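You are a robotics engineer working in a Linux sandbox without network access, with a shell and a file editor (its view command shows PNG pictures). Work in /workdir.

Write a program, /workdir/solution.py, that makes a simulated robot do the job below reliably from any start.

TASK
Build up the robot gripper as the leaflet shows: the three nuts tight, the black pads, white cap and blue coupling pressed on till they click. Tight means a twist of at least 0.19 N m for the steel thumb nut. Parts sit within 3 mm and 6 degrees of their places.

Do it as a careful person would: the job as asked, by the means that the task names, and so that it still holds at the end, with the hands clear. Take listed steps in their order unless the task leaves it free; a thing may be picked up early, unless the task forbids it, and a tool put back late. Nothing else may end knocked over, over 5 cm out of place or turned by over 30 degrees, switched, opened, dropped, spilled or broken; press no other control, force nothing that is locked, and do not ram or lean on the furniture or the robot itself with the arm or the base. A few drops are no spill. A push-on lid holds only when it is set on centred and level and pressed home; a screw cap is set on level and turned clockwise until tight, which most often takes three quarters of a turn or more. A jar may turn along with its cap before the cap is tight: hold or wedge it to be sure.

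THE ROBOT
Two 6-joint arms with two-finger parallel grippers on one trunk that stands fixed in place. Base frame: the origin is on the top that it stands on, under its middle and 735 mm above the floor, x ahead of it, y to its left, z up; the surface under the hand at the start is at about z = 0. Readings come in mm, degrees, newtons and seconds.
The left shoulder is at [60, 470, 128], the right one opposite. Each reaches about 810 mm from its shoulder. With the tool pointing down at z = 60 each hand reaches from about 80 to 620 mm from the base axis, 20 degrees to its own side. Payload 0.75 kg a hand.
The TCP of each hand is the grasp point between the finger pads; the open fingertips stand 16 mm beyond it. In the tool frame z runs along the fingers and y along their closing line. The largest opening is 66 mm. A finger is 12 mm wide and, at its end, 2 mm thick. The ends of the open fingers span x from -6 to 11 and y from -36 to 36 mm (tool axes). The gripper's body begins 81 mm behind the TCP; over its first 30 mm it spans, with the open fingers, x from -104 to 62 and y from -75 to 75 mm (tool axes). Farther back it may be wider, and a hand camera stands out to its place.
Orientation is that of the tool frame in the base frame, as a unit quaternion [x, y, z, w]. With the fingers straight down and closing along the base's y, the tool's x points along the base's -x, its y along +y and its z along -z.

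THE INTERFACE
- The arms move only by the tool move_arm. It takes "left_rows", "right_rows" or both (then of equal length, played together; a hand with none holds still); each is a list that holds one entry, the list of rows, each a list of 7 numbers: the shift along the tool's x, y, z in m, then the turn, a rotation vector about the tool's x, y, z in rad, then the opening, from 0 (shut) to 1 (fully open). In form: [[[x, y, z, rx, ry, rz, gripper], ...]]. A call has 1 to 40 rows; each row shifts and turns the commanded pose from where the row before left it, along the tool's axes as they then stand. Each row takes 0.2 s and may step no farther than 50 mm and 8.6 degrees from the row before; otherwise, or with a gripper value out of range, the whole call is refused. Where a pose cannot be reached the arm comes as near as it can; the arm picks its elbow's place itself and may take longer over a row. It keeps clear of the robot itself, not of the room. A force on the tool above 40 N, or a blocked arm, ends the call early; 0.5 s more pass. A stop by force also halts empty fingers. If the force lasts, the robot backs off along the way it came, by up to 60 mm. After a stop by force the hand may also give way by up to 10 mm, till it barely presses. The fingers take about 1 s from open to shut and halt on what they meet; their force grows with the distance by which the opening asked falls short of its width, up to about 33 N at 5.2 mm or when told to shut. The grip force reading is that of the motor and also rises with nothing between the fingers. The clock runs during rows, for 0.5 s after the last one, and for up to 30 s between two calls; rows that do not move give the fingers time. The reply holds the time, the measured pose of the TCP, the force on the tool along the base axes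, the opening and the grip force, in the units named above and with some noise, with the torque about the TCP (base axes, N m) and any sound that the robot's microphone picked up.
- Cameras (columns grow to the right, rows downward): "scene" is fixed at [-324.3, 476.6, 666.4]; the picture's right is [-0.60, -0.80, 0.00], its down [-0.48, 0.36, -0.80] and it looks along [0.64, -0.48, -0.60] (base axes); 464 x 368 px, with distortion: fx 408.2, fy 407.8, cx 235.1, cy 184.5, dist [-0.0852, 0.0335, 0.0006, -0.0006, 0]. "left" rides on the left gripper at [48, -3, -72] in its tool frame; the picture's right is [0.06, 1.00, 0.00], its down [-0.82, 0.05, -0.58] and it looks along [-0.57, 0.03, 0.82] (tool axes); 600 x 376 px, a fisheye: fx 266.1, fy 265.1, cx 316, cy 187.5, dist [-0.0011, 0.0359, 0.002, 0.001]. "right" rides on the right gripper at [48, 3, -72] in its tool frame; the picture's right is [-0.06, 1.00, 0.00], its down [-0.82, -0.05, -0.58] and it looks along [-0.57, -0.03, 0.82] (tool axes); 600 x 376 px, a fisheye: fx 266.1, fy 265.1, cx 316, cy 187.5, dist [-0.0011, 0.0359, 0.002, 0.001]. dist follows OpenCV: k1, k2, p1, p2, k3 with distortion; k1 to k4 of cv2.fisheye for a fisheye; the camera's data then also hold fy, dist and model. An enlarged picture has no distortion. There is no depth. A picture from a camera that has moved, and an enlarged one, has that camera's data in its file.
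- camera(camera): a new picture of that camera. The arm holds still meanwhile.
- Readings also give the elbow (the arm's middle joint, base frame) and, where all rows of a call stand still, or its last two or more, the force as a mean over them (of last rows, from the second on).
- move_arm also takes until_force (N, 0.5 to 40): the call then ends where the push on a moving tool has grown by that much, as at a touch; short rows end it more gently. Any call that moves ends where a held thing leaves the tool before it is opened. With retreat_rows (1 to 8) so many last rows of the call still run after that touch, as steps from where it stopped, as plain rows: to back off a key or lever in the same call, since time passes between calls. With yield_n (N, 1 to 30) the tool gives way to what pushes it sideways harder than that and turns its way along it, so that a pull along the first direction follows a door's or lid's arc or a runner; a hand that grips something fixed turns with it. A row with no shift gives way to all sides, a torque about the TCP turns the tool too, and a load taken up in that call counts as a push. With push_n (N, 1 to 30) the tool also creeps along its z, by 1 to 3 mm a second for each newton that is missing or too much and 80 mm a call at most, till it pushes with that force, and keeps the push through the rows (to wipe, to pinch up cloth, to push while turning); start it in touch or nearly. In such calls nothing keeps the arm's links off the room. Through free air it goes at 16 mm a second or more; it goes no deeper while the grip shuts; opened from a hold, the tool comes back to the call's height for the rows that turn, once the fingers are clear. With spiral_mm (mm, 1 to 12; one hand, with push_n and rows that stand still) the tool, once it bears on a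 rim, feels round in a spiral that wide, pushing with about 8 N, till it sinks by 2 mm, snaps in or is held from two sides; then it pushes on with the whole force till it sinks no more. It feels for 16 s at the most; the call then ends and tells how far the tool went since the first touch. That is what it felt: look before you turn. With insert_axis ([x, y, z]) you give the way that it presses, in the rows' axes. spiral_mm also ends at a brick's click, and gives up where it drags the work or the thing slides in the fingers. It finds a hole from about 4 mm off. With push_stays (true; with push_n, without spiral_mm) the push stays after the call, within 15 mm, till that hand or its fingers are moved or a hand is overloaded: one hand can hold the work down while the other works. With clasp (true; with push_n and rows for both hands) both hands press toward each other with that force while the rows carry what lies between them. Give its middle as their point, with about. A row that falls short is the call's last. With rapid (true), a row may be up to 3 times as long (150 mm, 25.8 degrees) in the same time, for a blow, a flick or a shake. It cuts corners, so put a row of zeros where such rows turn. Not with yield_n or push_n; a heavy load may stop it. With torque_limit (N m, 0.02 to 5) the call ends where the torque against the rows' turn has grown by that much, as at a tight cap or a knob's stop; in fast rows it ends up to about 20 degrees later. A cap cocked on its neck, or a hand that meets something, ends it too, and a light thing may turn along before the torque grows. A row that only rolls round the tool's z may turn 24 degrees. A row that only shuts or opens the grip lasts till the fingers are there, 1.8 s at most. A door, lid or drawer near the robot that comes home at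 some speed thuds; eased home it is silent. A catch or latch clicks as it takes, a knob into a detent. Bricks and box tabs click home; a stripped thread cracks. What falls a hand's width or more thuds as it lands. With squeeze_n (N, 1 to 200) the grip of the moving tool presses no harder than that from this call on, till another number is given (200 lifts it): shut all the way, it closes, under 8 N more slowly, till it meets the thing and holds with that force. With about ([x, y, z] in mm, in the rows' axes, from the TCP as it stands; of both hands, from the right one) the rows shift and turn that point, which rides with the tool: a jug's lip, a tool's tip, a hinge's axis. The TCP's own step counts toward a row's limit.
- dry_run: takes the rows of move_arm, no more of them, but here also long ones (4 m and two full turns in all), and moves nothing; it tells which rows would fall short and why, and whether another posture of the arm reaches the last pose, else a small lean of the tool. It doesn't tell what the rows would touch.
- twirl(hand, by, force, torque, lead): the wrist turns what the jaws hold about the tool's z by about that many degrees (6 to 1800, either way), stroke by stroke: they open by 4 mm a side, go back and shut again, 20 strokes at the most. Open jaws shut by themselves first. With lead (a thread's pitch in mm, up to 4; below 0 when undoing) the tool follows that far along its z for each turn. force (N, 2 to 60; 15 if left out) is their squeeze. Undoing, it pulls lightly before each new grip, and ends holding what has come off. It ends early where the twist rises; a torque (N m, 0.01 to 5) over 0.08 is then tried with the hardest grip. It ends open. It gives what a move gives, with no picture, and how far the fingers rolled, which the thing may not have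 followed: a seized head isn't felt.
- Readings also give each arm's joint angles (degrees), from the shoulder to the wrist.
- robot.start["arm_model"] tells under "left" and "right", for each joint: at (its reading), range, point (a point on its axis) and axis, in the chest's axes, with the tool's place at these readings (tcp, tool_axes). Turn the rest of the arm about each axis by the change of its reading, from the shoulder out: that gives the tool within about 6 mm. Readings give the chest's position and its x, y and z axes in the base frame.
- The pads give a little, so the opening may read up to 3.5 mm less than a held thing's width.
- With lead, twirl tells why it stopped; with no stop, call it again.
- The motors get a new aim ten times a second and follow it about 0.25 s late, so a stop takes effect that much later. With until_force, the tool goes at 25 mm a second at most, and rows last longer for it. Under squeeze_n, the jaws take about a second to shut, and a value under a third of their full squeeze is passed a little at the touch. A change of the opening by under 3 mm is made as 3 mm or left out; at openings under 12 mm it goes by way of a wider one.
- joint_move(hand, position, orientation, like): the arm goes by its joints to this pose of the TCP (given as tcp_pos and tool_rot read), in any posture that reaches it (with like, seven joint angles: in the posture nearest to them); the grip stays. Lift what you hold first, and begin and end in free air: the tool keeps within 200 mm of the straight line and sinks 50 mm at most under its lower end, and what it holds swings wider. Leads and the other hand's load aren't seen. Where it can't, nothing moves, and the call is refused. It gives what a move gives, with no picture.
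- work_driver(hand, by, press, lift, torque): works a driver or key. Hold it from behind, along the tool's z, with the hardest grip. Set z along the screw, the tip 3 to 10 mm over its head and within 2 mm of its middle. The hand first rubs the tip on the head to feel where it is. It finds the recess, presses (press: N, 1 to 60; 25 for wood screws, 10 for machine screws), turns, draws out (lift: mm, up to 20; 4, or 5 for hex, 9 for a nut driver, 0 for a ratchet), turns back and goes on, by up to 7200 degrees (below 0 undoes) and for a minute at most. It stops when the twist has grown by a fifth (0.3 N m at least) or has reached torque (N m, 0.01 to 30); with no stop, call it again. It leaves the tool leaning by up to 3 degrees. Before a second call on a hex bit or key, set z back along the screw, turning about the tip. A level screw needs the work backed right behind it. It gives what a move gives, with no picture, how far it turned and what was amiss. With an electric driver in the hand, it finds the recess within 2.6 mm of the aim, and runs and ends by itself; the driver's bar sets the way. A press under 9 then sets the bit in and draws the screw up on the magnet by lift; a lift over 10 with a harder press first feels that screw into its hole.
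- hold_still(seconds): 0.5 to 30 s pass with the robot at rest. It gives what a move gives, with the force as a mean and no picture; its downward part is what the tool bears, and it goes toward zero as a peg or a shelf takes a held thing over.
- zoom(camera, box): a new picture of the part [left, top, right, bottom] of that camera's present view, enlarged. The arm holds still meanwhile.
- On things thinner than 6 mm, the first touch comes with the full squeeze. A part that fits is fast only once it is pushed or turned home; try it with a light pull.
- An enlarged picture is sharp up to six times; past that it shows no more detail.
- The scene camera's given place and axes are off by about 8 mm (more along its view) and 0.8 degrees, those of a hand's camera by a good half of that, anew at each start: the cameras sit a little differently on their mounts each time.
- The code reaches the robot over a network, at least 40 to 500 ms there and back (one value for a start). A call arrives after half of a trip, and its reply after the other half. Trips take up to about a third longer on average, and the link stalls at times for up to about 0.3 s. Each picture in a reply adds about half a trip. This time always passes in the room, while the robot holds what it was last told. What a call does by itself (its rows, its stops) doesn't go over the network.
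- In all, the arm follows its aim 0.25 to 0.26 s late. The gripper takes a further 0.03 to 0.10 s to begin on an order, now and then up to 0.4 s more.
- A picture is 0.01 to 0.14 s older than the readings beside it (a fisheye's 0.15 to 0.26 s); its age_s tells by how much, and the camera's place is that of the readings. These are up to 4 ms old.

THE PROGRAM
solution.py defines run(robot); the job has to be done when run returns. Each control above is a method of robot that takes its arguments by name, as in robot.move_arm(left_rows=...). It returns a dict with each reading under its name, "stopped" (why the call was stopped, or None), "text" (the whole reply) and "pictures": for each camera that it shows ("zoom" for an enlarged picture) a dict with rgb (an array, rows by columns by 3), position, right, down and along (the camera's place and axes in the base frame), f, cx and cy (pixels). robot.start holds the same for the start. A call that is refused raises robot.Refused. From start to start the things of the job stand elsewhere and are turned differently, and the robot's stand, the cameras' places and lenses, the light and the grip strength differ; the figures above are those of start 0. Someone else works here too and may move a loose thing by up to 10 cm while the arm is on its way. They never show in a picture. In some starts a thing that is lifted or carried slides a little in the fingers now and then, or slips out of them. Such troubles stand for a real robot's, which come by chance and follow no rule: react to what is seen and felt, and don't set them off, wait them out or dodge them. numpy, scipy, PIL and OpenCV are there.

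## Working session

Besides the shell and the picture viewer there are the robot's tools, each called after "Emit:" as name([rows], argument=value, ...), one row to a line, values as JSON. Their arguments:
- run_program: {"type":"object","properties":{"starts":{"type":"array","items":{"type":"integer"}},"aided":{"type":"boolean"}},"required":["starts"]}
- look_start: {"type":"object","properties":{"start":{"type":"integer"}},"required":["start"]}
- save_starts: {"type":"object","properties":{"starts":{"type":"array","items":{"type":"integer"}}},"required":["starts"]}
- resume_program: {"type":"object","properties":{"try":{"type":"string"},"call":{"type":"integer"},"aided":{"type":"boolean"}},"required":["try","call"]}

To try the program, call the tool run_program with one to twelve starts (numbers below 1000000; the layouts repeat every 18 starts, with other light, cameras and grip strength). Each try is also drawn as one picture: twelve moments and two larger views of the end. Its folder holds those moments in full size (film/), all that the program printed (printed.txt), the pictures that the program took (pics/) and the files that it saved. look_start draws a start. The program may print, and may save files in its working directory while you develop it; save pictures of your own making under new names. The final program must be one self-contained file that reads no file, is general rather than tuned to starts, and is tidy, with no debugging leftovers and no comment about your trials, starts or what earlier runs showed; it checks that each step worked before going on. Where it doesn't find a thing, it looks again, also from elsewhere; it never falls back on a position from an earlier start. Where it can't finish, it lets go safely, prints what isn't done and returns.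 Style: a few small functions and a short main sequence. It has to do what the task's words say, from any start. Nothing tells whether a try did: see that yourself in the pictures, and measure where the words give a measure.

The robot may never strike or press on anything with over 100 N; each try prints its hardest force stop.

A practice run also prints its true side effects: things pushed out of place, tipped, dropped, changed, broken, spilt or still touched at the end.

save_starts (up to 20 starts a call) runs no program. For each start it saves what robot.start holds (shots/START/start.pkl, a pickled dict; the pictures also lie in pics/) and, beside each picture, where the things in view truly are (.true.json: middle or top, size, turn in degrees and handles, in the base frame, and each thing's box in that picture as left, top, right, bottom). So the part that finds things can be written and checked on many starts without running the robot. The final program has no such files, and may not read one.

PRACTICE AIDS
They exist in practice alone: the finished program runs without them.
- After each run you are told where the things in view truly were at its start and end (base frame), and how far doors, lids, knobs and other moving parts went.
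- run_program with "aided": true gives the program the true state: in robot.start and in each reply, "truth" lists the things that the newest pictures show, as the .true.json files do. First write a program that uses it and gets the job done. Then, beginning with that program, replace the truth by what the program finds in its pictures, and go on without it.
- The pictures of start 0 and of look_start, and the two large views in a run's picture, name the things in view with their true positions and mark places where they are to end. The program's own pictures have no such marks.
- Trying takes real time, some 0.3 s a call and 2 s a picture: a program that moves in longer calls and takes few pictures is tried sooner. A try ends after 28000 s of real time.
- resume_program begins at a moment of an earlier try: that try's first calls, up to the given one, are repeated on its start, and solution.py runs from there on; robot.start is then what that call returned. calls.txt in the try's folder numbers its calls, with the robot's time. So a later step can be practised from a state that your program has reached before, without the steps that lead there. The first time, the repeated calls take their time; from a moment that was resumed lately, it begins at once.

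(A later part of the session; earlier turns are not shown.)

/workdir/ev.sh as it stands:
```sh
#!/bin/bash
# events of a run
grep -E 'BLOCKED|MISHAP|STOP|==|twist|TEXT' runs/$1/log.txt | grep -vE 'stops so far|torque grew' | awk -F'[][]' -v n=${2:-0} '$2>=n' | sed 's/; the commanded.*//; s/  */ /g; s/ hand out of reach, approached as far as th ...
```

Emit:
run_program(starts=[0,1,2,4,5,6,7,8,9,11,13,16])

```text
start 0: the program ran to its end; ended at 2412 s after 1088 calls; force stops 2, the hardest at 40 N; side effects: none; picture: runs/028_start0/film.png
truly, at the start (base frame, mm): base jaw middle [220.0, 97.0, 24.0], turned 54.0 degrees; brass dowel middle [421.0, 1.0, 11.0], turned -7.0 degrees; gripper finger middle [338.0, 81.0, 8.0], turned 155.0 degrees; base jaw middle [118.0, 67.0, 24.0], turned 112.0 degrees; brass dowel middle [414.0, -269.0, 11.0], turned 69.0 degrees; gripper finger middle [134.0, 195.0, 8.0], turned 8.0 degrees; base jaw middle [123.0, 291.0, 24.0], turned 121.0 degrees; brass dowel middle [401.0, -82.0, 11.0], turned -19.0 degrees; gripper finger middle [289.0, 229.0, 8.0], turned -119.0 degrees; ejector spring middle [406.0, 132.0, 13.0], turned 19.0 degrees; ejector star middle [482.0, 225.0, 4.0], turned 20.0 degrees; steel thumb nut middle [342.0, -416.0, 8.0], turned 156.0 degrees; grip pad middle [432.0, -189.0, 8.0], turned 59.0 degrees; steel thumb nut middle [448.0, -361.0, 8.0], turned 74.0 degrees; grip pad middle [351.0, -350.0, 8.0], turned -129.0 degrees; steel thumb nut middle [343.0, -165.0, 8.0], turned 56.0 degrees
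truly, at the end (base frame, mm): base jaw middle [339.0, -20.0, 70.0], turned 0.0 degrees; brass dowel middle [328.0, -20.0, 66.0], turned 13.0 degrees; gripper finger middle [262.0, -61.0, 73.0], turned -121.0 degrees; base jaw middle [258.0, 27.0, 70.0], turned 120.0 degrees; brass dowel middle [264.0, -57.0, 66.0], turned 99.0 degrees; gripper finger middle [332.0, -20.0, 73.0], turned 3.0 degrees; base jaw middle [258.0, -67.0, 70.0], turned -120.0 degrees; brass dowel middle [264.0, 17.0, 66.0], turned 24.0 degrees; gripper finger middle [262.0, 20.0, 73.0], turned 120.0 degrees; ejector spring middle [286.0, -21.0, 71.0], turned -126.0 degrees; ejector star middle [277.0, -20.0, 88.0], turned -90.0 degrees; steel thumb nut middle [252.0, 37.0, 85.0], turned -163.0 degrees; grip pad middle [273.0, -43.0, 91.0], turned -82.0 degrees; steel thumb nut middle [252.0, -77.0, 85.0], turned 117.0 degrees; grip pad middle [311.0, -21.0, 91.0], turned 44.0 degrees; steel thumb nut middle [351.0, -20.0, 85.0], turned 53.0 degrees
The gripper is built up.

start 1: the program ran to its end; ended at 3144 s after 1342 calls; force stops 0; side effects: none; picture: runs/028_start1/film.png
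truly, at the start (base frame, mm): base jaw middle [374.0, 138.0, 24.0], turned 76.0 degrees; brass dowel middle [416.0, -14.0, 11.0], turned 96.0 degrees; gripper finger middle [328.0, 225.0, 8.0], turned 81.0 degrees; base jaw middle [195.0, 94.0, 24.0], turned -116.0 degrees; brass dowel middle [290.0, 85.0, 11.0], turned -114.0 degrees; gripper finger middle [221.0, 199.0, 8.0], turned 132.0 degrees; base jaw middle [79.0, 256.0, 24.0], turned 28.0 degrees; brass dowel middle [260.0, -126.0, 11.0], turned 5.0 degrees; gripper finger middle [168.0, 299.0, 8.0], turned 1.0 degrees; ejector spring middle [354.0, 46.0, 13.0], turned -131.0 degrees; ejector star middle [429.0, 311.0, 4.0], turned -175.0 degrees; steel thumb nut middle [475.0, -195.0, 8.0], turned 110.0 degrees; grip pad middle [358.0, -191.0, 8.0], turned 89.0 degrees; steel thumb nut middle [449.0, -309.0, 8.0], turned -88.0 degrees; grip pad middle [199.0, -336.0, 8.0], turned 120.0 degrees; steel thumb nut middle [183.0, -70.0, 8.0], turned 154.0 degrees
truly, at the end (base frame, mm): base jaw middle [258.0, 27.0, 70.0], turned 120.0 degrees; brass dowel middle [416.0, -14.0, 11.0], turned 96.0 degrees; gripper finger middle [328.0, 225.0, 8.0], turned 81.0 degrees; base jaw middle [345.0, 21.0, 82.0], turned -26.0 degrees; brass dowel middle [290.0, 85.0, 11.0], turned -114.0 degrees; gripper finger middle [221.0, 199.0, 8.0], turned 132.0 degrees; base jaw middle [339.0, -20.0, 70.0], turned 0.0 degrees; brass dowel middle [260.0, -126.0, 11.0], turned 5.0 degrees; gripper finger middle [168.0, 299.0, 8.0], turned 1.0 degrees; ejector spring middle [354.0, 46.0, 13.0], turned -131.0 degrees; ejector star middle [429.0, 311.0, 4.0], turned -175.0 degrees; steel thumb nut middle [475.0, -195.0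, 8.0], turned 110.0 degrees; grip pad middle [358.0, -191.0, 8.0], turned 89.0 degrees; steel thumb nut middle [449.0, -309.0, 8.0], turned -88.0 degrees; grip pad middle [199.0, -336.0, 8.0], turned 120.0 degrees; steel thumb nut middle [183.0, -70.0, 8.0], turned 154.0 degrees
Not done: base jaw 3, brass dowel 1, brass dowel 2, brass dowel 3, red finger 1, red finger 2, red finger 3, thumb nut 1, thumb nut 2, thumb nut 3, spring, yellow star, blue coupling, white cap, black pad 1, black pad 2, black pad 3

start 2: the program crashed; ended at 3120 s after 1500 calls; force stops 0; side effects: none; picture: runs/028_start2/film.png
truly, at the start (base frame, mm): base jaw middle [117.0, -180.0, 24.0], turned 150.0 degrees; brass dowel middle [175.0, -256.0, 11.0], turned 19.0 degrees; gripper finger middle [399.0, 49.0, 8.0], turned -106.0 degrees; base jaw middle [155.0, -19.0, 24.0], turned -124.0 degrees; brass dowel middle [323.0, -151.0, 11.0], turned 109.0 degrees; gripper finger middle [171.0, -109.0, 8.0], turned 179.0 degrees; base jaw middle [165.0, 225.0, 24.0], turned 161.0 degrees; brass dowel middle [404.0, -359.0, 11.0], turned 76.0 degrees; gripper finger middle [480.0, 293.0, 8.0], turned -109.0 degrees; ejector spring middle [373.0, -25.0, 13.0], turned -98.0 degrees; ejector star middle [364.0, 242.0, 4.0], turned 131.0 degrees; steel thumb nut middle [369.0, -303.0, 8.0], turned -85.0 degrees; grip pad middle [324.0, 99.0, 8.0], turned -146.0 degrees; steel thumb nut middle [438.0, -268.0, 8.0], turned 176.0 degrees; grip pad middle [381.0, -238.0, 8.0], turned 89.0 degrees; steel thumb nut middle [328.0, -384.0, 8.0], turned 148.0 degrees
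truly, at the end (base frame, mm): base jaw middle [346.0, -55.0, 70.0], turned 137.0 degrees; brass dowel middle [264.0, -57.0, 66.0], turned 26.0 degrees; gripper finger middle [353.0, -58.0, 69.0], turned 137.0 degrees; base jaw middle [258.0, -67.0, 70.0], turned -120.0 degrees; brass dowel middle [295.0, -22.0, 63.0], turned 173.0 degrees; gripper finger middle [261.0, -61.0, 73.0], turned -120.0 degrees; base jaw middle [258.0, 27.0, 70.0], turned 119.0 degrees; brass dowel middle [264.0, 17.0, 66.0], turned 154.0 degrees; gripper finger middle [262.0, 21.0, 73.0], turned 122.0 degrees; ejector spring middle [284.0, -20.0, 71.0], turned 150.0 degrees; ejector star middle [288.0, -27.0, 88.0], turned 25.0 degrees; steel thumb nut middle [252.0, 37.0, 85.0], turned -56.0 degrees; grip pad middle [319.0, 18.0, 66.0], turned -175.0 degrees; steel thumb nut middle [347.0, -36.0, 71.0], turned -43.0 degrees; grip pad middle [307.0, -36.0, 66.0], turned -12.0 degrees; steel thumb nut middle [252.0, -77.0, 85.0], turned -180.0 degrees
call limit

start 4: the program ran to its end; ended at 2187 s after 1041 calls; force stops 0; side effects: none; picture: runs/028_start4/film.png
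truly, at the start (base frame, mm): base jaw middle [382.0, -40.0, 24.0], turned 63.0 degrees; brass dowel middle [399.0, -261.0, 11.0], turned -153.0 degrees; gripper finger middle [380.0, -132.0, 8.0], turned 21.0 degrees; base jaw middle [159.0, 97.0, 24.0], turned -41.0 degrees; brass dowel middle [284.0, -359.0, 11.0], turned 117.0 degrees; gripper finger middle [273.0, 240.0, 8.0], turned -91.0 degrees; base jaw middle [339.0, 228.0, 24.0], turned -23.0 degrees; brass dowel middle [189.0, -325.0, 11.0], turned 39.0 degrees; gripper finger middle [427.0, 147.0, 8.0], turned 100.0 degrees; ejector spring middle [348.0, -197.0, 13.0], turned 88.0 degrees; ejector star middle [318.0, 138.0, 4.0], turned -12.0 degrees; steel thumb nut middle [446.0, -151.0, 8.0], turned 96.0 degrees; grip pad middle [443.0, -63.0, 8.0], turned -27.0 degrees; steel thumb nut middle [259.0, -115.0, 8.0], turned -28.0 degrees; grip pad middle [439.0, 8.0, 8.0], turned 155.0 degrees; steel thumb nut middle [154.0, -253.0, 8.0], turned 0.0 degrees
truly, at the end (base frame, mm): base jaw middle [258.0, -67.0, 70.0], turned -120.0 degrees; gripper finger middle [332.0, -20.0, 73.0], turned -1.0 degrees; base jaw middle [258.0, 26.0, 70.0], turned 121.0 degrees; brass dowel middle [264.0, 17.0, 66.0], turned -180.0 degrees; gripper finger middle [262.0, -61.0, 73.0], turned -120.0 degrees; base jaw middle [339.0, -20.0, 70.0], turned 0.0 degrees; brass dowel middle [328.0, -20.0, 66.0], turned 19.0 degrees; gripper finger middle [262.0, 21.0, 73.0], turned 122.0 degrees; ejector spring middle [285.0, -19.0, 71.0], turned 120.0 degrees; ejector star middle [289.0, -27.0, 88.0], turned 31.0 degrees; steel thumb nut middle [351.0, -20.0, 85.0], turned 95.0 degrees; grip pad middle [272.0, -43.0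, 91.0], turned -73.0 degrees; steel thumb nut middle [252.0, -77.0, 85.0], turned -61.0 degrees; grip pad middle [311.0, -19.0, 91.0], turned 31.0 degrees; steel thumb nut middle [252.0, 37.0, 85.0], turned -7.0 degrees; grip pad middle [273.0, 3.0, 91.0], turned 151.0 degrees
The gripper is built up.

start 5: the program ran to its end; ended at 2394 s after 1098 calls; force stops 1, the hardest at 54 N; side effects: none; picture: runs/028_start5/film.png
truly, at the start (base frame, mm): base jaw middle [142.0, 28.0, 24.0], turned 176.0 degrees; brass dowel middle [385.0, -291.0, 11.0], turned 96.0 degrees; gripper finger middle [92.0, 180.0, 8.0], turned -68.0 degrees; base jaw middle [369.0, 75.0, 24.0], turned 7.0 degrees; brass dowel middle [428.0, -84.0, 11.0], turned 178.0 degrees; gripper finger middle [305.0, 195.0, 8.0], turned -176.0 degrees; base jaw middle [361.0, 254.0, 24.0], turned -34.0 degrees; brass dowel middle [184.0, -128.0, 11.0], turned -149.0 degrees; gripper finger middle [263.0, 271.0, 8.0], turned 163.0 degrees; ejector spring middle [224.0, 139.0, 13.0], turned 137.0 degrees; ejector star middle [397.0, 153.0, 4.0], turned 3.0 degrees; steel thumb nut middle [110.0, -331.0, 8.0], turned -62.0 degrees; grip pad middle [190.0, -227.0, 8.0], turned -150.0 degrees; steel thumb nut middle [419.0, -36.0, 8.0], turned -50.0 degrees; grip pad middle [367.0, -189.0, 8.0], turned -18.0 degrees; steel thumb nut middle [333.0, -345.0, 8.0], turned 158.0 degrees
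truly, at the end (base frame, mm): base jaw middle [258.0, 27.0, 70.0], turned 121.0 degrees; brass dowel middle [328.0, -20.0, 66.0], turned 97.0 degrees; gripper finger middle [261.0, -61.0, 73.0], turned -121.0 degrees; base jaw middle [339.0, -20.0, 70.0], turned -1.0 degrees; brass dowel middle [264.0, -57.0, 66.0], turned -169.0 degrees; gripper finger middle [261.0, 21.0, 73.0], turned 121.0 degrees; base jaw middle [258.0, -67.0, 70.0], turned -120.0 degrees; brass dowel middle [263.0, 18.0, 66.0], turned -132.0 degrees; gripper finger middle [332.0, -20.0, 73.0], turned 0.0 degrees; ejector spring middle [285.0, -20.0, 71.0], turned -8.0 degrees; ejector star middle [277.0, -20.0, 88.0], turned -91.0 degrees; steel thumb nut middle [252.0, -77.0, 85.0], turned -93.0 degrees; grip pad middle [311.0, -21.0, 91.0], turned -19.0 degrees; steel thumb nut middle [351.0, -20.0, 85.0], turned -35.0 degrees; grip pad middle [272.0, 3.0, 91.0], turned -61.0 degrees; steel thumb nut middle [252.0, 37.0, 85.0], turned -172.0 degrees
The gripper is built up.

start 6: the program ran to its end; ended at 2222 s after 943 calls; force stops 0; side effects: none; picture: runs/028_start6/film.png
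truly, at the start (base frame, mm): base jaw middle [200.0, 237.0, 24.0], turned 10.0 degrees; brass dowel middle [426.0, 6.0, 11.0], turned 93.0 degrees; gripper finger middle [375.0, 58.0, 8.0], turned 42.0 degrees; base jaw middle [431.0, 141.0, 24.0], turned 122.0 degrees; brass dowel middle [109.0, -257.0, 11.0], turned -109.0 degrees; gripper finger middle [135.0, 121.0, 8.0], turned 6.0 degrees; base jaw middle [309.0, 171.0, 24.0], turned -132.0 degrees; brass dowel middle [373.0, -226.0, 11.0], turned -117.0 degrees; gripper finger middle [363.0, 314.0, 8.0], turned -122.0 degrees; ejector spring middle [331.0, -368.0, 13.0], turned -176.0 degrees; ejector star middle [476.0, 286.0, 4.0], turned -70.0 degrees; steel thumb nut middle [150.0, -64.0, 8.0], turned 160.0 degrees; grip pad middle [250.0, -129.0, 8.0], turned 97.0 degrees; steel thumb nut middle [378.0, -88.0, 8.0], turned 121.0 degrees; grip pad middle [159.0, 54.0, 8.0], turned -174.0 degrees; steel thumb nut middle [223.0, 72.0, 8.0], turned -38.0 degrees
truly, at the end (base frame, mm): base jaw middle [258.0, -67.0, 70.0], turned -121.0 degrees; brass dowel middle [328.0, -20.0, 66.0], turned 118.0 degrees; gripper finger middle [262.0, -61.0, 73.0], turned -119.0 degrees; base jaw middle [258.0, 26.0, 70.0], turned 119.0 degrees; brass dowel middle [264.0, 17.0, 66.0], turned -96.0 degrees; gripper finger middle [262.0, 20.0, 73.0], turned 120.0 degrees; base jaw middle [339.0, -20.0, 70.0], turned -1.0 degrees; brass dowel middle [264.0, -57.0, 66.0], turned -106.0 degrees; gripper finger middle [332.0, -20.0, 73.0], turned -4.0 degrees; ejector spring middle [285.0, -21.0, 71.0], turned -121.0 degrees; ejector star middle [289.0, -14.0, 88.0], turned 150.0 degrees; steel thumb nut middle [351.0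, -20.0, 85.0], turned 127.0 degrees; grip pad middle [272.0, 2.0, 91.0], turned 148.0 degrees; steel thumb nut middle [252.0, -77.0, 85.0], turned 44.0 degrees; grip pad middle [272.0, -43.0, 91.0], turned -139.0 degrees; steel thumb nut middle [252.0, 37.0, 85.0], turned -87.0 degrees
The gripper is built up.

start 7: the program ran to its end; ended at 2114 s after 941 calls; force stops 0; side effects: none; picture: runs/028_start7/film.png
truly, at the start (base frame, mm): base jaw middle [220.0, 282.0, 24.0], turned -111.0 degrees; brass dowel middle [470.0, -246.0, 11.0], turned -72.0 degrees; gripper finger middle [410.0, 84.0, 8.0], turned 16.0 degrees; base jaw middle [434.0, -30.0, 24.0], turned -9.0 degrees; brass dowel middle [372.0, 36.0, 11.0], turned -176.0 degrees; gripper finger middle [116.0, 85.0, 8.0], turned 170.0 degrees; base jaw middle [147.0, -13.0, 24.0], turned 114.0 degrees; brass dowel middle [508.0, -277.0, 11.0], turned 112.0 degrees; gripper finger middle [69.0, 165.0, 8.0], turned -178.0 degrees; ejector spring middle [385.0, -174.0, 13.0], turned 60.0 degrees; ejector star middle [243.0, 180.0, 4.0], turned 159.0 degrees; steel thumb nut middle [395.0, -299.0, 8.0], turned 106.0 degrees; grip pad middle [453.0, -291.0, 8.0], turned 135.0 degrees; steel thumb nut middle [233.0, -379.0, 8.0], turned -65.0 degrees; grip pad middle [449.0, -134.0, 8.0], turned 91.0 degrees; steel thumb nut middle [140.0, -86.0, 8.0], turned -43.0 degrees
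truly, at the end (base frame, mm): base jaw middle [339.0, -20.0, 70.0], turned 0.0 degrees; brass dowel middle [328.0, -20.0, 66.0], turned -44.0 degrees; gripper finger middle [261.0, 20.0, 73.0], turned 120.0 degrees; base jaw middle [258.0, -67.0, 70.0], turned -121.0 degrees; brass dowel middle [264.0, 17.0, 66.0], turned 91.0 degrees; gripper finger middle [332.0, -20.0, 73.0], turned 0.0 degrees; base jaw middle [258.0, 26.0, 70.0], turned 120.0 degrees; brass dowel middle [264.0, -57.0, 66.0], turned 157.0 degrees; gripper finger middle [262.0, -61.0, 73.0], turned -120.0 degrees; ejector spring middle [285.0, -21.0, 71.0], turned 78.0 degrees; ejector star middle [277.0, -20.0, 88.0], turned -90.0 degrees; steel thumb nut middle [252.0, 37.0, 85.0], turned 118.0 degrees; grip pad middle [311.0, -20.0, 91.0], turned -28.0 degrees; steel thumb nut middle [252.0, -77.0, 85.0], turned -54.0 degrees; grip pad middle [273.0, -43.0, 91.0], turned -124.0 degrees; steel thumb nut middle [351.0, -20.0, 85.0], turned -75.0 degrees
The gripper is built up.

start 8: the program ran to its end; ended at 2018 s after 952 calls; force stops 1, the hardest at 54 N; side effects: none; picture: runs/028_start8/film.png
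truly, at the start (base frame, mm): base jaw middle [347.0, -129.0, 24.0], turned -129.0 degrees; brass dowel middle [184.0, -21.0, 11.0], turned 36.0 degrees; gripper finger middle [307.0, 315.0, 8.0], turned -138.0 degrees; base jaw middle [125.0, -1.0, 24.0], turned -144.0 degrees; brass dowel middle [142.0, -314.0, 11.0], turned -178.0 degrees; gripper finger middle [417.0, 295.0, 8.0], turned 46.0 degrees; base jaw middle [337.0, 105.0, 24.0], turned -69.0 degrees; brass dowel middle [347.0, -182.0, 11.0], turned -29.0 degrees; gripper finger middle [188.0, 180.0, 8.0], turned 64.0 degrees; ejector spring middle [126.0, -109.0, 13.0], turned -45.0 degrees; ejector star middle [424.0, 192.0, 4.0], turned -57.0 degrees; steel thumb nut middle [412.0, -225.0, 8.0], turned -42.0 degrees; grip pad middle [277.0, 77.0, 8.0], turned 34.0 degrees; steel thumb nut middle [307.0, -440.0, 8.0], turned 71.0 degrees; grip pad middle [344.0, -301.0, 8.0], turned -171.0 degrees; steel thumb nut middle [417.0, -22.0, 8.0], turned -156.0 degrees
truly, at the end (base frame, mm): base jaw middle [258.0, -67.0, 70.0], turned -121.0 degrees; brass dowel middle [264.0, 17.0, 66.0], turned -23.0 degrees; gripper finger middle [332.0, -20.0, 73.0], turned -1.0 degrees; base jaw middle [258.0, 26.0, 70.0], turned 119.0 degrees; brass dowel middle [328.0, -20.0, 66.0], turned 135.0 degrees; gripper finger middle [262.0, -61.0, 73.0], turned -120.0 degrees; base jaw middle [339.0, -20.0, 70.0], turned -1.0 degrees; brass dowel middle [264.0, -57.0, 66.0], turned 0.0 degrees; gripper finger middle [261.0, 20.0, 73.0], turned 120.0 degrees; ejector spring middle [284.0, -21.0, 71.0], turned -66.0 degrees; ejector star middle [277.0, -20.0, 88.0], turned -90.0 degrees; steel thumb nut middle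 [351.0, -20.0, 85.0], turned -7.0 degrees; grip pad middle [272.0, 2.0, 91.0], turned 125.0 degrees; steel thumb nut middle [252.0, 37.0, 85.0], turned 132.0 degrees; grip pad middle [311.0, -19.0, 91.0], turned -174.0 degrees; steel thumb nut middle [252.0, -77.0, 85.0], turned 157.0 degrees
The gripper is built up.

start 9: the program ran to its end; ended at 2421 s after 1081 calls; force stops 0; side effects: none; picture: runs/028_start9/film.png
truly, at the start (base frame, mm): base jaw middle [423.0, 244.0, 24.0], turned 108.0 degrees; brass dowel middle [397.0, -15.0, 11.0], turned -93.0 degrees; gripper finger middle [145.0, -54.0, 8.0], turned 85.0 degrees; base jaw middle [368.0, 144.0, 24.0], turned 127.0 degrees; brass dowel middle [284.0, -422.0, 11.0], turned -172.0 degrees; gripper finger middle [201.0, -120.0, 8.0], turned 172.0 degrees; base jaw middle [316.0, 291.0, 24.0], turned -89.0 degrees; brass dowel middle [382.0, -296.0, 11.0], turned -128.0 degrees; gripper finger middle [428.0, 88.0, 8.0], turned 84.0 degrees; ejector spring middle [342.0, -278.0, 13.0], turned 128.0 degrees; ejector star middle [249.0, 130.0, 4.0], turned 95.0 degrees; steel thumb nut middle [158.0, -263.0, 8.0], turned 4.0 degrees; grip pad middle [330.0, -393.0, 8.0], turned 61.0 degrees; steel thumb nut middle [171.0, -411.0, 8.0], turned -80.0 degrees; grip pad middle [347.0, 75.0, 8.0], turned -11.0 degrees; steel thumb nut middle [446.0, -290.0, 8.0], turned -161.0 degrees
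truly, at the end (base frame, mm): base jaw middle [339.0, -20.0, 70.0], turned 0.0 degrees; brass dowel middle [328.0, -20.0, 66.0], turned 105.0 degrees; gripper finger middle [262.0, 20.0, 73.0], turned 120.0 degrees; base jaw middle [258.0, 26.0, 70.0], turned 119.0 degrees; brass dowel middle [264.0, 17.0, 66.0], turned -97.0 degrees; gripper finger middle [261.0, -61.0, 73.0], turned -120.0 degrees; base jaw middle [258.0, -67.0, 70.0], turned -120.0 degrees; brass dowel middle [263.0, -57.0, 66.0], turned -98.0 degrees; gripper finger middle [332.0, -21.0, 73.0], turned 0.0 degrees; ejector spring middle [284.0, -21.0, 71.0], turned -169.0 degrees; ejector star middle [289.0, -27.0, 88.0], turned 31.0 degrees; steel thumb nut middle [252.0, 37.0, 85.0], turned 0.0 degrees; grip pad middle [311.0, -21.0, 91.0], turned -172.0 degrees; steel thumb nut middle [252.0, -77.0, 85.0], turned -23.0 degrees; grip pad middle [272.0, -42.0, 91.0], turned -175.0 degrees; steel thumb nut middle [351.0, -20.0, 85.0], turned -147.0 degrees
The gripper is built up.

start 11: the program ran to its end; ended at 2330 s after 1049 calls; force stops 0; side effects: none; picture: runs/028_start11/film.png
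truly, at the start (base frame, mm): base jaw middle [279.0, 130.0, 24.0], turned -126.0 degrees; brass dowel middle [274.0, 68.0, 11.0], turned -60.0 degrees; gripper finger middle [438.0, 189.0, 8.0], turned -168.0 degrees; base jaw middle [119.0, 216.0, 24.0], turned 81.0 degrees; brass dowel middle [79.0, -66.0, 11.0], turned 117.0 degrees; gripper finger middle [337.0, 176.0, 8.0], turned 91.0 degrees; base jaw middle [154.0, 109.0, 24.0], turned 129.0 degrees; brass dowel middle [172.0, 47.0, 5.0], turned -4.0 degrees; gripper finger middle [200.0, 311.0, 8.0], turned 158.0 degrees; ejector spring middle [466.0, -211.0, 13.0], turned 62.0 degrees; ejector star middle [152.0, 27.0, 4.0], turned 88.0 degrees; steel thumb nut middle [456.0, -413.0, 8.0], turned 1.0 degrees; grip pad middle [268.0, -127.0, 8.0], turned 134.0 degrees; steel thumb nut middle [193.0, -110.0, 8.0], turned -104.0 degrees; grip pad middle [421.0, -13.0, 8.0], turned -90.0 degrees; steel thumb nut middle [352.0, -99.0, 8.0], turned -62.0 degrees
truly, at the end (base frame, mm): base jaw middle [258.0, -67.0, 70.0], turned -120.0 degrees; brass dowel middle [328.0, -20.0, 66.0], turned -28.0 degrees; gripper finger middle [262.0, 21.0, 73.0], turned 123.0 degrees; base jaw middle [258.0, 27.0, 70.0], turned 120.0 degrees; brass dowel middle [264.0, 17.0, 66.0], turned 152.0 degrees; gripper finger middle [261.0, -61.0, 73.0], turned -120.0 degrees; base jaw middle [339.0, -20.0, 70.0], turned 1.0 degrees; brass dowel middle [264.0, -57.0, 66.0], turned 30.0 degrees; gripper finger middle [332.0, -20.0, 73.0], turned 1.0 degrees; ejector spring middle [285.0, -20.0, 71.0], turned 83.0 degrees; ejector star middle [289.0, -27.0, 88.0], turned 30.0 degrees; steel thumb nut middle [252.0, -77.0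, 85.0], turned 31.0 degrees; grip pad middle [272.0, -43.0, 91.0], turned -137.0 degrees; steel thumb nut middle [351.0, -20.0, 85.0], turned -138.0 degrees; grip pad middle [311.0, -21.0, 91.0], turned -171.0 degrees; steel thumb nut middle [252.0, 37.0, 85.0], turned 39.0 degrees
The gripper is built up.

start 13: the program ran to its end; ended at 2099 s after 979 calls; force stops 0; side effects: none; picture: runs/028_start13/film.png
truly, at the start (base frame, mm): base jaw middle [56.0, 77.0, 24.0], turned 175.0 degrees; brass dowel middle [425.0, -283.0, 11.0], turned 95.0 degrees; gripper finger middle [188.0, 312.0, 8.0], turned -166.0 degrees; base jaw middle [313.0, 141.0, 24.0], turned 158.0 degrees; brass dowel middle [178.0, 64.0, 11.0], turned -31.0 degrees; gripper finger middle [297.0, 73.0, 8.0], turned 19.0 degrees; base jaw middle [438.0, 128.0, 24.0], turned -94.0 degrees; brass dowel middle [149.0, -279.0, 11.0], turned 10.0 degrees; gripper finger middle [407.0, 19.0, 8.0], turned -160.0 degrees; ejector spring middle [325.0, -423.0, 13.0], turned -91.0 degrees; ejector star middle [458.0, 268.0, 4.0], turned 50.0 degrees; steel thumb nut middle [547.0, -309.0, 8.0], turned 80.0 degrees; grip pad middle [445.0, -214.0, 8.0], turned -31.0 degrees; steel thumb nut middle [311.0, -127.0, 8.0], turned -111.0 degrees; grip pad middle [376.0, -400.0, 8.0], turned -106.0 degrees; steel thumb nut middle [406.0, -47.0, 8.0], turned -106.0 degrees
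truly, at the end (base frame, mm): base jaw middle [258.0, -67.0, 70.0], turned -121.0 degrees; brass dowel middle [264.0, -57.0, 66.0], turned 112.0 degrees; gripper finger middle [261.0, 21.0, 73.0], turned 120.0 degrees; base jaw middle [258.0, 27.0, 70.0], turned 120.0 degrees; brass dowel middle [263.0, 17.0, 66.0], turned -17.0 degrees; gripper finger middle [262.0, -61.0, 73.0], turned -120.0 degrees; base jaw middle [339.0, -20.0, 70.0], turned -1.0 degrees; brass dowel middle [328.0, -20.0, 66.0], turned -23.0 degrees; gripper finger middle [332.0, -20.0, 73.0], turned -1.0 degrees; ejector spring middle [285.0, -21.0, 71.0], turned -50.0 degrees; ejector star middle [277.0, -20.0, 88.0], turned -90.0 degrees; steel thumb nut middle [252.0, 37.0, 85.0], turned -129.0 degrees; grip pad middle [272.0, 3.0, 91.0], turned 149.0 degrees; steel thumb nut middle [252.0, -77.0, 85.0], turned 8.0 degrees; grip pad middle [311.0, -20.0, 91.0], turned -35.0 degrees; steel thumb nut middle [351.0, -20.0, 85.0], turned 179.0 degrees
The gripper is built up.

start 16: the program crashed; ended at 3691 s after 1500 calls; force stops 0; side effects: none; picture: runs/028_start16/film.png
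truly, at the start (base frame, mm): base jaw middle [294.0, 226.0, 24.0], turned -156.0 degrees; brass dowel middle [153.0, -49.0, 11.0], turned 53.0 degrees; gripper finger middle [273.0, -121.0, 8.0], turned -28.0 degrees; base jaw middle [409.0, 229.0, 24.0], turned 118.0 degrees; brass dowel middle [440.0, -182.0, 11.0], turned -153.0 degrees; gripper finger middle [366.0, -144.0, 8.0], turned 116.0 degrees; base jaw middle [413.0, 104.0, 24.0], turned 150.0 degrees; brass dowel middle [186.0, -66.0, 11.0], turned 71.0 degrees; gripper finger middle [208.0, 80.0, 8.0], turned 132.0 degrees; ejector spring middle [98.0, -168.0, 13.0], turned -49.0 degrees; ejector star middle [70.0, 296.0, 4.0], turned -83.0 degrees; steel thumb nut middle [452.0, -251.0, 8.0], turned 116.0 degrees; grip pad middle [404.0, -63.0, 8.0], turned -56.0 degrees; steel thumb nut middle [88.0, -254.0, 8.0], turned -128.0 degrees; grip pad middle [136.0, 4.0, 8.0], turned -103.0 degrees; steel thumb nut middle [336.0, -344.0, 8.0], turned 32.0 degrees
truly, at the end (base frame, mm): base jaw middle [258.0, -67.0, 70.0], turned -121.0 degrees; brass dowel middle [263.0, 17.0, 66.0], turned 68.0 degrees; gripper finger middle [261.0, -61.0, 73.0], turned -122.0 degrees; base jaw middle [339.0, -20.0, 70.0], turned 0.0 degrees; brass dowel middle [263.0, -58.0, 66.0], turned -130.0 degrees; gripper finger middle [331.0, -20.0, 73.0], turned 0.0 degrees; base jaw middle [258.0, 26.0, 70.0], turned 120.0 degrees; brass dowel middle [328.0, -20.0, 66.0], turned 56.0 degrees; gripper finger middle [262.0, 20.0, 74.0], turned 119.0 degrees; ejector spring middle [98.0, -168.0, 13.0], turned -49.0 degrees; ejector star middle [70.0, 296.0, 4.0], turned -83.0 degrees; steel thumb nut middle [351.0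, -20.0, 85.0], turned 157.0 degrees; grip pad middle [404.0, -63.0, 8.0], turned -56.0 degrees; steel thumb nut middle [252.0, 37.0, 89.0], turned 171.0 degrees; grip pad middle [136.0, 4.0, 8.0], turned -103.0 degrees; steel thumb nut middle [252.0, -77.0, 85.0], turned 44.0 degrees
call limit
```

```bash
cd /workdir; pkill -f 'sleep 60'; pkill -f v/mem.txt; awk 'NR%6==1' v/mem.txt | cut -c1-110; for s in 0 1 2 4 5 6 7 8 9 11 13 16; do echo "--- $s"; ./ev.sh 028_start$s | grep -vE '==|twist|heard: snap' | cut -c1-100 | head -14; done
```

```text
22:04:27 Mem: 3984 364 3341 13 514 3620 1 1.80 1.12 0.67 2/132 11639
22:10:28 Mem: 3984 2091 1479 13 651 1893 25 17.96 9.40 4.07 20/185 11800
22:16:29 Mem: 3984 1486 2078 13 657 2498 25 6.19 8.56 5.76 7/187 11844
22:22:30 Mem: 3984 1588 1874 13 761 2396 25 5.74 7.25 6.17 15/187 11888
22:28:30 Mem: 3984 1532 1923 13 772 2452 25 2.78 4.49 5.36 2/189 11934
22:34:31 Mem: 3984 1524 1971 13 734 2460 25 1.57 2.31 4.06 1/190 11981
22:40:31 Mem: 3984 1515 1923 13 794 2469 25 2.79 2.54 3.54 2/186 12024
22:46:32 Mem: 3984 1556 1799 13 882 2428 25 9.85 5.53 4.35 13/189 12070
22:52:33 Mem: 3984 1242 2006 13 992 2742 19 9.63 8.14 5.91 10/169 12132
22:58:33 Mem: 3984 690 2695 13 856 3294 7 1.39 4.11 4.87 4/142 12239
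23:04:33 Mem: 3984 693 2827 13 721 3290 7 1.78 2.30 3.77 2/144 12285
23:10:34 Mem: 3984 576 2950 13 714 3407 6 0.85 1.33 2.84 1/140 12329
23:16:34 Mem: 3984 480 3237 13 524 3504 3 0.03 0.46 1.95 1/132 12391
23:22:34 Mem: 3984 480 3396 13 364 3503 3 0.00 0.13 1.31 1/133 12436
--- 0
[318] MISHAP the fingers have not got round the part
[792] STOP move_arm  6 (right hand): the force on the tool passed its limit at 40 N 
[792] MISHAP  6 (right hand): the force on the tool passed its limit at 40 N 
[801] STOP move_arm  7 (right hand): the force on the tool passed its limit at 40 N 
[801] MISHAP  7 (right hand): the force on the tool passed its limit at 40 N 
[896] BLOCKED
[905] BLOCKED
[915] BLOCKED
[928] BLOCKED
[949] BLOCKED
[950] MISHAP the part does not go into its seat
[993] BLOCKED
--- 1
[90] BLOCKED
[100] BLOCKED
[123] STOP move_arm  27 (left hand): the held thing left the tool
[123] MISHAP  27 (left hand): the held thing left the tool
--- 2
[162] MISHAP the part is not where it was
[247] BLOCKED
[268] MISHAP the part does not show under the fingers
[794] MISHAP the fingers have not got round the part
[804] MISHAP the part does not show under the fingers
[1069] MISHAP the part does not show in its seat
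[1177] MISHAP the part does not show in its seat
[1251] MISHAP the part does not show in its seat
--- 4
[257] BLOCKED
--- 5
[221] BLOCKED
[610] STOP move_arm  24 (right hand): the force on the tool passed its limit at 54 N 
[610] MISHAP  24 (right hand): the force on the tool passed its limit at 54 N 
--- 6
--- 7
[186] MISHAP the part is not where it was
--- 8
[93] BLOCKED
[360] MISHAP the part does not show under the fingers
[551] STOP move_arm  24 (right hand): the force on the tool passed its limit at 54 N 
[551] MISHAP  24 (right hand): the force on the tool passed its limit at 54 N 
--- 9
[309] MISHAP the part does not show under the fingers
[668] STOP move_arm  5 (right hand): the held thing left the tool
[668] MISHAP  5 (right hand): the held thing left the tool
--- 11
[887] MISHAP the fingers have not closed on the part
[943] BLOCKED
--- 13
[388] BLOCKED
--- 16
[90] BLOCKED
[329] MISHAP the part does not show under the fingers
[1197] BLOCKED
```

```bash
cd /workdir && cat > lr.sh <<'EOF'
#!/bin/bash
# lr.sh run from to [exclude] [width]
awk -F'[][]' -v a=$2 -v b=$3 '$2>=a && $2<=b' runs/$1/log.txt | grep -vE "stops so far|${4:-patch|CHECK|record| reach | body }" | sed 's/array//g; s/np.float64//g; s/  */ /g; s/; the commanded.*//' | cut -c1-${5:-160}
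EOF
chmod +x lr.sh; ./lr.sh 028_start1 69 135; echo; ./lr.sh 028_start2 69 165
```

```text
[69] seen 0.95 [373.08 135.07 22.79] left cost 30 g27 w24 take 1 tilt 0 open 12 put 1 tilt 0 open 12
[72] closer 0.76 [ 0.01 0.14 -0.01 -0.05 -0.09 -0.14] z -0.9
[76] shut 23.5 of 24 33.4 off [-0.08 -0.59 -0.08]
[78] held [(([-0.24, 0.15, -0.38, 0.2 , 1.74, -0.11]), 0.79), (([-0.33, 0.15, 0.13, 0.63, 1.93, -0.11]), 0.8)]
[81] held [(([ 0.06, -0.05, -0.15, 0.44, -0.03, -0.22]), 0.78), (([ 0.09, -0.07, -0.29, 0.59, 0.01, -0.21]), 0.78)]
[82] off [-0.08 -0.69 10.15 0.47 0.18 0.51]
[86] held [(([-0.06, 0.06, 0.18, -0.1 , 0.1 , 0.19]), 0.79), (([-0.15, 0.09, 0.65, -0.12, 0.22, 0.12]), 0.79)]
[87] off [-0.04 -0.21 3.46 0. 0.03 -0.16]
[88] lower 9.0 [ 0.02 -0.02 9.87 0. -0.06] [0.1, 0.3, 1.1] False
[89] lower 5.0 [ 0.23 0.24 7.06 -0.1 -0.07] [0.2, -0.8, 6.5] False
[90] lower -1.5 [ 0.36 0.27 6.84 -0.05 0.33] [-0.7, 1.8, 16.6] False
[90] BLOCKED
[92] held [(([ 0.07, -0.07, -0.22, 0.17, -0. , -0.14]), 0.79), (([ 0.09, -0.07, -0.23, 0.2 , -0.1 , -0.18]), 0.79)]
[93] off [ 2.81 1.11 4.27 0.15 -0.87 0.2 ]
[96] held [(([ 0.19, 0.04, 0.87, -0.41, -1.25, 0.02]), 0.78), (([-0.14, 0.09, 0.61, -0.15, 0.15, 0.1 ]), 0.8)]
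[97] off [-0.02 -0.65 2.66 -0.15 1.47 0.2 ]
[98] lower 9.0 [ 0.14 -0.47 9.56 -0.23 1.44] [-0.8, -0.4, 0.6] False
[99] lower 5.0 [-0. 0.04 6.66 -0.24 1.44] [0.1, 2.5, 6.9] False
[100] lower -1.5 [-0.26 0.09 6.35 -0.2 1.73] [-1.4, 3.6, 16.0] False
[100] BLOCKED
[102] held [(([-0.03, 0.04, -0.16, -0.52, 1.2 , 0.06]), 0.78), (([-0.11, 0.14, -1.05, -0.04, 2.23, -0.86]), 0.79)]
[103] off [ 1.98 0.08 9.39 -0.59 -1.43 0.05]
[105] held [(([-0.34, 0.06, 0.07, 0.24, 1.29, -0.22]), 0.79), (([-0.14, -0.09, -0.9 , 0.52, 1.09, -0.11]), 0.8)]
[106] off [-0.27 -0.55 3.51 0.5 -1.26 0.45]
[107] lower 9.0 [-0.12 -0.7 9.51 0.49 -1.24] [0.3, -0.5, 1.4] False
[108] lower 5.0 [ 0.5 -0.43 6.22 0.49 -1.43] [0.4, 0.0, 8.2] False
[109] lower -1.5 [ 0.07 -0.1 -0.48 0.48 -1.29] [-1.1, 1.6, 5.8] False
[112] inspect [-0.29 0.21 -1.08 0.43 -1.31 0.09] 0.81 0.94 19
[112] == base jaw base jaw 1 left 49 [193.45 92.88 22.63]
[114] seen 0.92 [194.27 91.49 22.35] left cost 49 g27 w24 take 3 tilt 0 open 12 put 19 tilt 0 open 12
[117] closer 0.84 [-0.16 -0.2 -0.16 -0.01 0.33 0.17] z -1.3
[120] shut 23.5 of 24 32.4 off [0.21 0.78 1.19]
[122] held [(([-0.35, -0. , 0.21, -0.17, 0.37, -0.13]), 0.76), (([-0.43, 0.03, 0.57, -0.2 , 0.41, -0.17]), 0.74)]
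[123] STOP move_arm stopped in row 27 (left hand): the held thing left the tool
[123] MISHAP stopped in row 27 (left hand): the held thing left the tool
[128] == base jaw base jaw 1 left 53 [ 77.73 255.27 21.76]
[130] seen 0.98 [ 78.8 253.38 21.19] left cost 53 g27 w24 take 8 tilt 8 open 12 put 18 tilt 8 open 12
[133] closer 0.82 [ 0.1 0.42 -0.41 -0.08 0.02 -0.16] z -2.1

[69] calib left -140 10 [ 0.25 -0.26 0.56 -0.42 -0.14 0.03] 0.86
[69] errors left [ 0.77 0.31 -0.16 -1.91 1.08 3.63 -2.29 2.5 -4.94 0.05 0.13 -0.11] [279.17 -19.34 57.06 0. 0. 0.52]
[69] cork (250.0, -236.0) (144.0, 92.0) 0.8156406283378601 0.05950095969289827
[69] cork (280.0, 456.0) (168.0, 64.0) 0.7777320742607117 0.3670886075949367
[69] [3, 3, 3, 3, 1, 1, 3, 1, 3]
[69] == base jaw base jaw 3 right 29 [149.34 -17.69 23.22]
[72] seen 0.95 [149.46 -18.64 21.36] right cost 29 g27 w24 take 1 tilt 0 open 12 put 1 tilt 0 open 12
[75] closer 0.82 [-0.01 -0.69 -0.12 -0.07 0.26 0.11] z -2.3
[79] shut 23.5 of 24 28.0 off [ 2.09 -0.58 -0.44]
[81] held [(([ 0.34, -0.05, -0.13, -0.17, 0.66, 0.13]), 0.74), (([ 0.62, 0.04, -1.4 , 0.12, 0.24, -0.3 ]), 0.77)]
[84] held [(([ 0.05, -0.05, -0.24, 0.07, -0.02, -0.01]), 0.75), (([ 0.17, -0.13, -0.84, 0.32, -0.08, 0.05]), 0.76)]
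[85] off [-0.36 -2.42 12.16 0.1 -0.03 0.18]
[88] held [(([-0.1 , 0.23, 0.7 , -0.1 , -0.09, 0.11]), 0.7), (([ 0.12, -0.08, -0.59, 0.29, -0.06, 0.07]), 0.75)]
[89] off [-0.04 -0.44 3.55 0.05 0.02 -0.23]
[90] lower 9.0 [ 0.94 -0.28 10.36 0.06 -0.02] [0.4, 1.3, 1.3] False
[91] lower 5.0 [ 1.22 -0.39 5.66 0.05 -0. ] [-0.7, 0.3, 1.0] False
[92] lower -1.5 [ 0.75 -0.43 -1.28 -0.04 0.19] [0.8, 2.2, 2.1] False
[95] inspect [ 0.35 -0.26 -1.44 -0.32 -0.33 0.09] 0.83 0.92 20
[95] == base jaw base jaw 2 left 30 [161.63 225.66 22.88]
[98] seen 0.97 [161.2 225.63 22.41] left cost 30 g27 w24 take 1 tilt 0 open 12 put 2 tilt 0 open 12
[101] closer 0.79 [ 0.11 -0.14 0.02 0.21 0.08 0.23] z -1.3
[106] shut 23.5 of 24 27.8 off [1.2 1.14 0.64]
[108] held [(([0.11, 0.32, 0.44, 0.41, 0.59, 0.06]), 0.75), (([-0.26, 0.38, 0.39, 0.81, 2.08, 0.17]), 0.76)]
[111] held [(([-0.3 , 0.07, -0.21, 0.06, 1.48, 0.03]), 0.78), (([-0.08, 0. , -1.13, 0.39, 1.24, -0.27]), 0.79)]
[112] off [-1.37 1.22 10.68 -0.07 -0.87 0.07]
[116] held [(([ 0. , 0.01, 0.02, 0.3 , -0. , -0.02]), 0.79), (([ 0.01, 0. , -0.04, 0.41, 0.02, -0.05]), 0.79)]
[117] off [-0.72 0.45 3.23 0.45 -0. -0.03]
[123] off [ 0.38 0.22 3.39 0.22 0.11 -0.15]
[124] lower 9.0 [1.15 0.48 8. 0.2 0.07] [0.6, -1.1, 1.1] False
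[125] lower 5.0 [0.62 0.22 5.59 0.19 0.1 ] [-0.5, -1.2, 0.3] False
[126] lower -1.5 [-0.06 0.4 -0.05 0.16 0.45] [0.9, -2.2, 2.5] False
[129] inspect [-0.04 -0.17 -1.14 0.31 -0.85 -0.38] 0.82 0.92 20
[129] == base jaw base jaw 1 right 31 [ 113.3 -180.73 22.97]
[132] seen 0.97 [ 113.39 -181.5 20.76] right cost 31 g27 w24 take 2 tilt 0 open 12 put 3 tilt 0 open 12
[135] closer 0.83 [-0.43 -0.23 0.56 -0.18 -0.02 -0.22] z -3.6
[138] shut 23.5 of 24 28.6 off [ 0.29 -0.5 0.31]
[140] held [(([ 0.21, 0.1 , -0.47, -0.09, 0.48, 0.09]), 0.81), (([ 0.75, -0.16, -2.85, 0.61, 0.2 , 0.15]), 0.88)]
[143] held [(([ 0.11, -0.07, -0.45, 0.48, 0.14, -0.5 ]), 0.76), (([ 0.44, -0.21, -1.98, 0.7 , -0.13, 0.29]), 0.81)]
[144] off [-1.43 0.8 14.58 -0.3 0.29 0.48]
[147] held [(([ 0.1 , -0.05, -0.34, -0.42, -0.21, 0.04]), 0.74), (([ 0.47, -0.05, -1.81, -0.09, -1.03, 0.51]), 0.79)]
[148] off [ 0.65 0.44 4.25 0.32 -0.3 -0.15]
[154] off [-0.49 0.16 2.79 -0.07 -0.2 -0.05]
[155] lower 9.0 [-1.41 1.07 9.54 0.21 -0.02] [0.5, 2.1, -0.1] False
[156] lower 5.0 [0.28 0.13 5.76 0.14 0.01] [0.5, 0.6, 1.3] False
[157] lower -1.5 [ 0.57 -0.24 -0.55 0.24 0.04] [0.9, 0.9, 2.1] False
[160] inspect [ 0.43 -0.12 -1.59 0.24 0.29 0.59] 0.73 1.0 19
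[160] == brass dowel brass dowel 3 right 23 [ 405.46 -355.19 10.65]
[162] MISHAP the part is not where it was
```

```bash
cd /workdir && ./ev.sh 028_start2 160 | cut -c1-150 | head -50; echo; grep inspect runs/028_start2/log.txt | sed 's/  */ /g' | awk -F'[][]' '$2>=380 && $2<=900' | cut -c1-80
```

```text
[160] == brass dowel brass dowel 3 right 23 [ 405.46 -355.19 10.65]
[162] MISHAP the part is not where it was
[166] == brass dowel brass dowel 3 right 23 [ 171.29 -256.67 10.6 ]
[192] == brass dowel brass dowel 2 right 23 [ 402.65 -356.44 10.49]
[223] == brass dowel brass dowel 1 right 23 [ 319.14 -148.45 10.64]
[247] BLOCKED
[262] == red finger red finger 2 left 3 [394.45 50.79 6.55]
[268] MISHAP the part does not show under the fingers
[272] == red finger red finger 2 left 2 [476.04 293.52 7.03]
[302] == red finger red finger 1 left 14 [462.16 57.95 7.24]
[343] == red finger red finger 3 right 35 [ 166.67 -109.63 4.8 ]
[376] == thumb nut thumb nut 1 right 0 [ 435.08 -265.29 7.43]
[476] twist [ 0. 0. 0.06 0.07 0.03 0.05 0.06 0.04 0.05 0.04 0.08 0.02 0.07 0.04 0.07 0.06 0.02 -0.03 0.04 0.02] -0.0 25.1
[506] twist [0. 0. 0.15 0.18 0.22 0.23 0.24 0.21 0.21 0.22 0.22 0.21 0.22 0.18 0.16 0.15 0.12 0.04 0.13 0.11] 1.3 24.3
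[522] twist [0. 0. 0.14 0.2 0.31 0.36] 2.1 24.3
[526] == thumb nut thumb nut 2 right 0 [ 367.2 -300.92 7.41]
[655] twist [0. 0. 0.05 0.04 0.11 0.1 0.14 0.17 0.21 0.17 0.2 0.21 0.23 0.27 0.26 0.25 0.29 0.28 0.29 0.27] 1.7 24.6
[659] == thumb nut thumb nut 3 right 0 [ 325.96 -382.14 7.38]
[772] twist [0. 0. 0.06 0.15 0.08 0.1 0.11 0.18 0.17 0.21 0.2 0.22 0.22 0.26 0.29 0.32] 2.6 24.3
[776] == spring spring right 61 [367.44 -22.33 12.41]
[794] MISHAP the fingers have not got round the part
[798] == spring spring right 74 [366.28 -24.26 12.26]
[804] MISHAP the part does not show under the fingers
[808] == spring spring right 101 [367.48 -23.25 12.44]
[853] == yellow star yellow star left 3 [354.35 239.48 3.81]
[881] == blue coupling blue coupling right 83 [ 486.3 -328.55 7.12]
[924] TEXT heard: snap
[978] == white cap white cap right 21 [346.03 -81.75 6.34]
[1014] TEXT heard: snap
[1018] == black pad black pad 1 left 79 [318.83 98.8 7.42]
[1069] MISHAP the part does not show in its seat
[1073] == black pad black pad 1 right 81 [ 377.84 -236.8 7.69]
[1177] MISHAP the part does not show in its seat
[1181] == black pad None right 192 [ 174.11 -355.26 7.42]
[1201] == black pad black pad 1 right 74 [ 90. -200. 8.15]
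[1251] MISHAP the part does not show in its seat

[405] inspect [ 0.28 -0.3 6.57 0.21 -0.07 -0. ] 0.82 0.77 28
[412] inspect [ 0.18 -0.25 5.67 0.18 -0.13 -0. ] 0.82 0.77 28
[421] inspect [ 0.27 -0.23 4.78 0.21 -0.03 -0. ] 0.83 0.77 29
[429] inspect [ 0.21 -0.13 3.92 0.26 -0.02 -0. ] 0.82 0.77 28
[436] inspect [ 0.02 -0.26 2.59 0.21 -0.28 0. ] 0.79 0.77 29
[444] inspect [ 0.1 -0.24 2.4 0.11 -0.3 0. ] 0.8 0.77 29
[454] inspect [-0.13 -0.79 -0.01 0.21 0.09 0. ] 0.91 0.78 28
[483] inspect [ 0.24 -0.09 0.47 0.02 0. -0. ] 0.91 0.78 30
[513] inspect [ 0.14 -0.08 0.56 0.2 -0.07 -0. ] 0.91 0.77 30
[526] inspect [ 0.13 -0.02 0.57 0.15 -0.07 -0. ] 0.9 0.81 23
[570] inspect [-0.14 -0.12 5.79 0.14 -0.18 -0. ] 0.82 0.75 29
[581] inspect [-0.69 -0.08 5.23 -0.01 -0.6 0. ] 0.85 0.75 28
[590] inspect [-0.65 -0.09 4.38 -0.15 -0.43 0. ] 0.82 0.74 28
[598] inspect [-0.72 -0.08 3.64 -0.25 -0.39 0. ] 0.83 0.75 28
[609] inspect [-0.28 0.05 2.21 -0.23 -0.31 0. ] 0.85 0.75 29
[617] inspect [-0.03 -0.99 2.27 1.45 -0.05 -0. ] 0.84 0.75 29
[627] inspect [-0.08 -0.09 0.61 -0.25 -0.05 0. ] 0.84 0.74 29
[634] inspect [-0.15 0.18 0.4 -0.31 -0.14 0. ] 0.75 0.76 27
[659] inspect [-0.21 -0.21 0.93 -0.23 -0.14 0. ] 0.88 0.81 24
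[701] inspect [-0.22 0.03 5.8 0.22 0.12 -0. ] 0.86 0.83 28
[710] inspect [-0.14 -0.07 5.17 0.22 0.22 -0. ] 0.86 0.82 28
[721] inspect [-0.2 -0.16 4.34 0.24 0.21 -0. ] 0.85 0.82 28
[728] inspect [-0.12 -0.12 3.46 0.33 0.13 -0. ] 0.86 0.81 28
[735] inspect [-0.11 -0.28 2.59 0.32 0.11 0. ] 0.86 0.82 28
[743] inspect [-0.16 -0.05 1.78 0.28 0.06 -0. ] 0.84 0.82 28
[750] inspect [-0.19 0.02 0.14 0.23 0.15 0. ] 0.85 0.81 29
[757] inspect [-0.17 0.57 -0.08 -0.36 -0.23 -0. ] 0.83 0.79 29
[776] inspect [-0.26 0.53 1.07 -0.07 -0.07 -0. ] 0.92 0.82 21
[853] inspect [-0.83 0.62 -0.81 0.23 -0.16 -0. ] 0.84 0.88 29
[881] inspect [ 0.11 0.13 0.52 0.17 -0.5 0.03] 0.86 0.92 31
```

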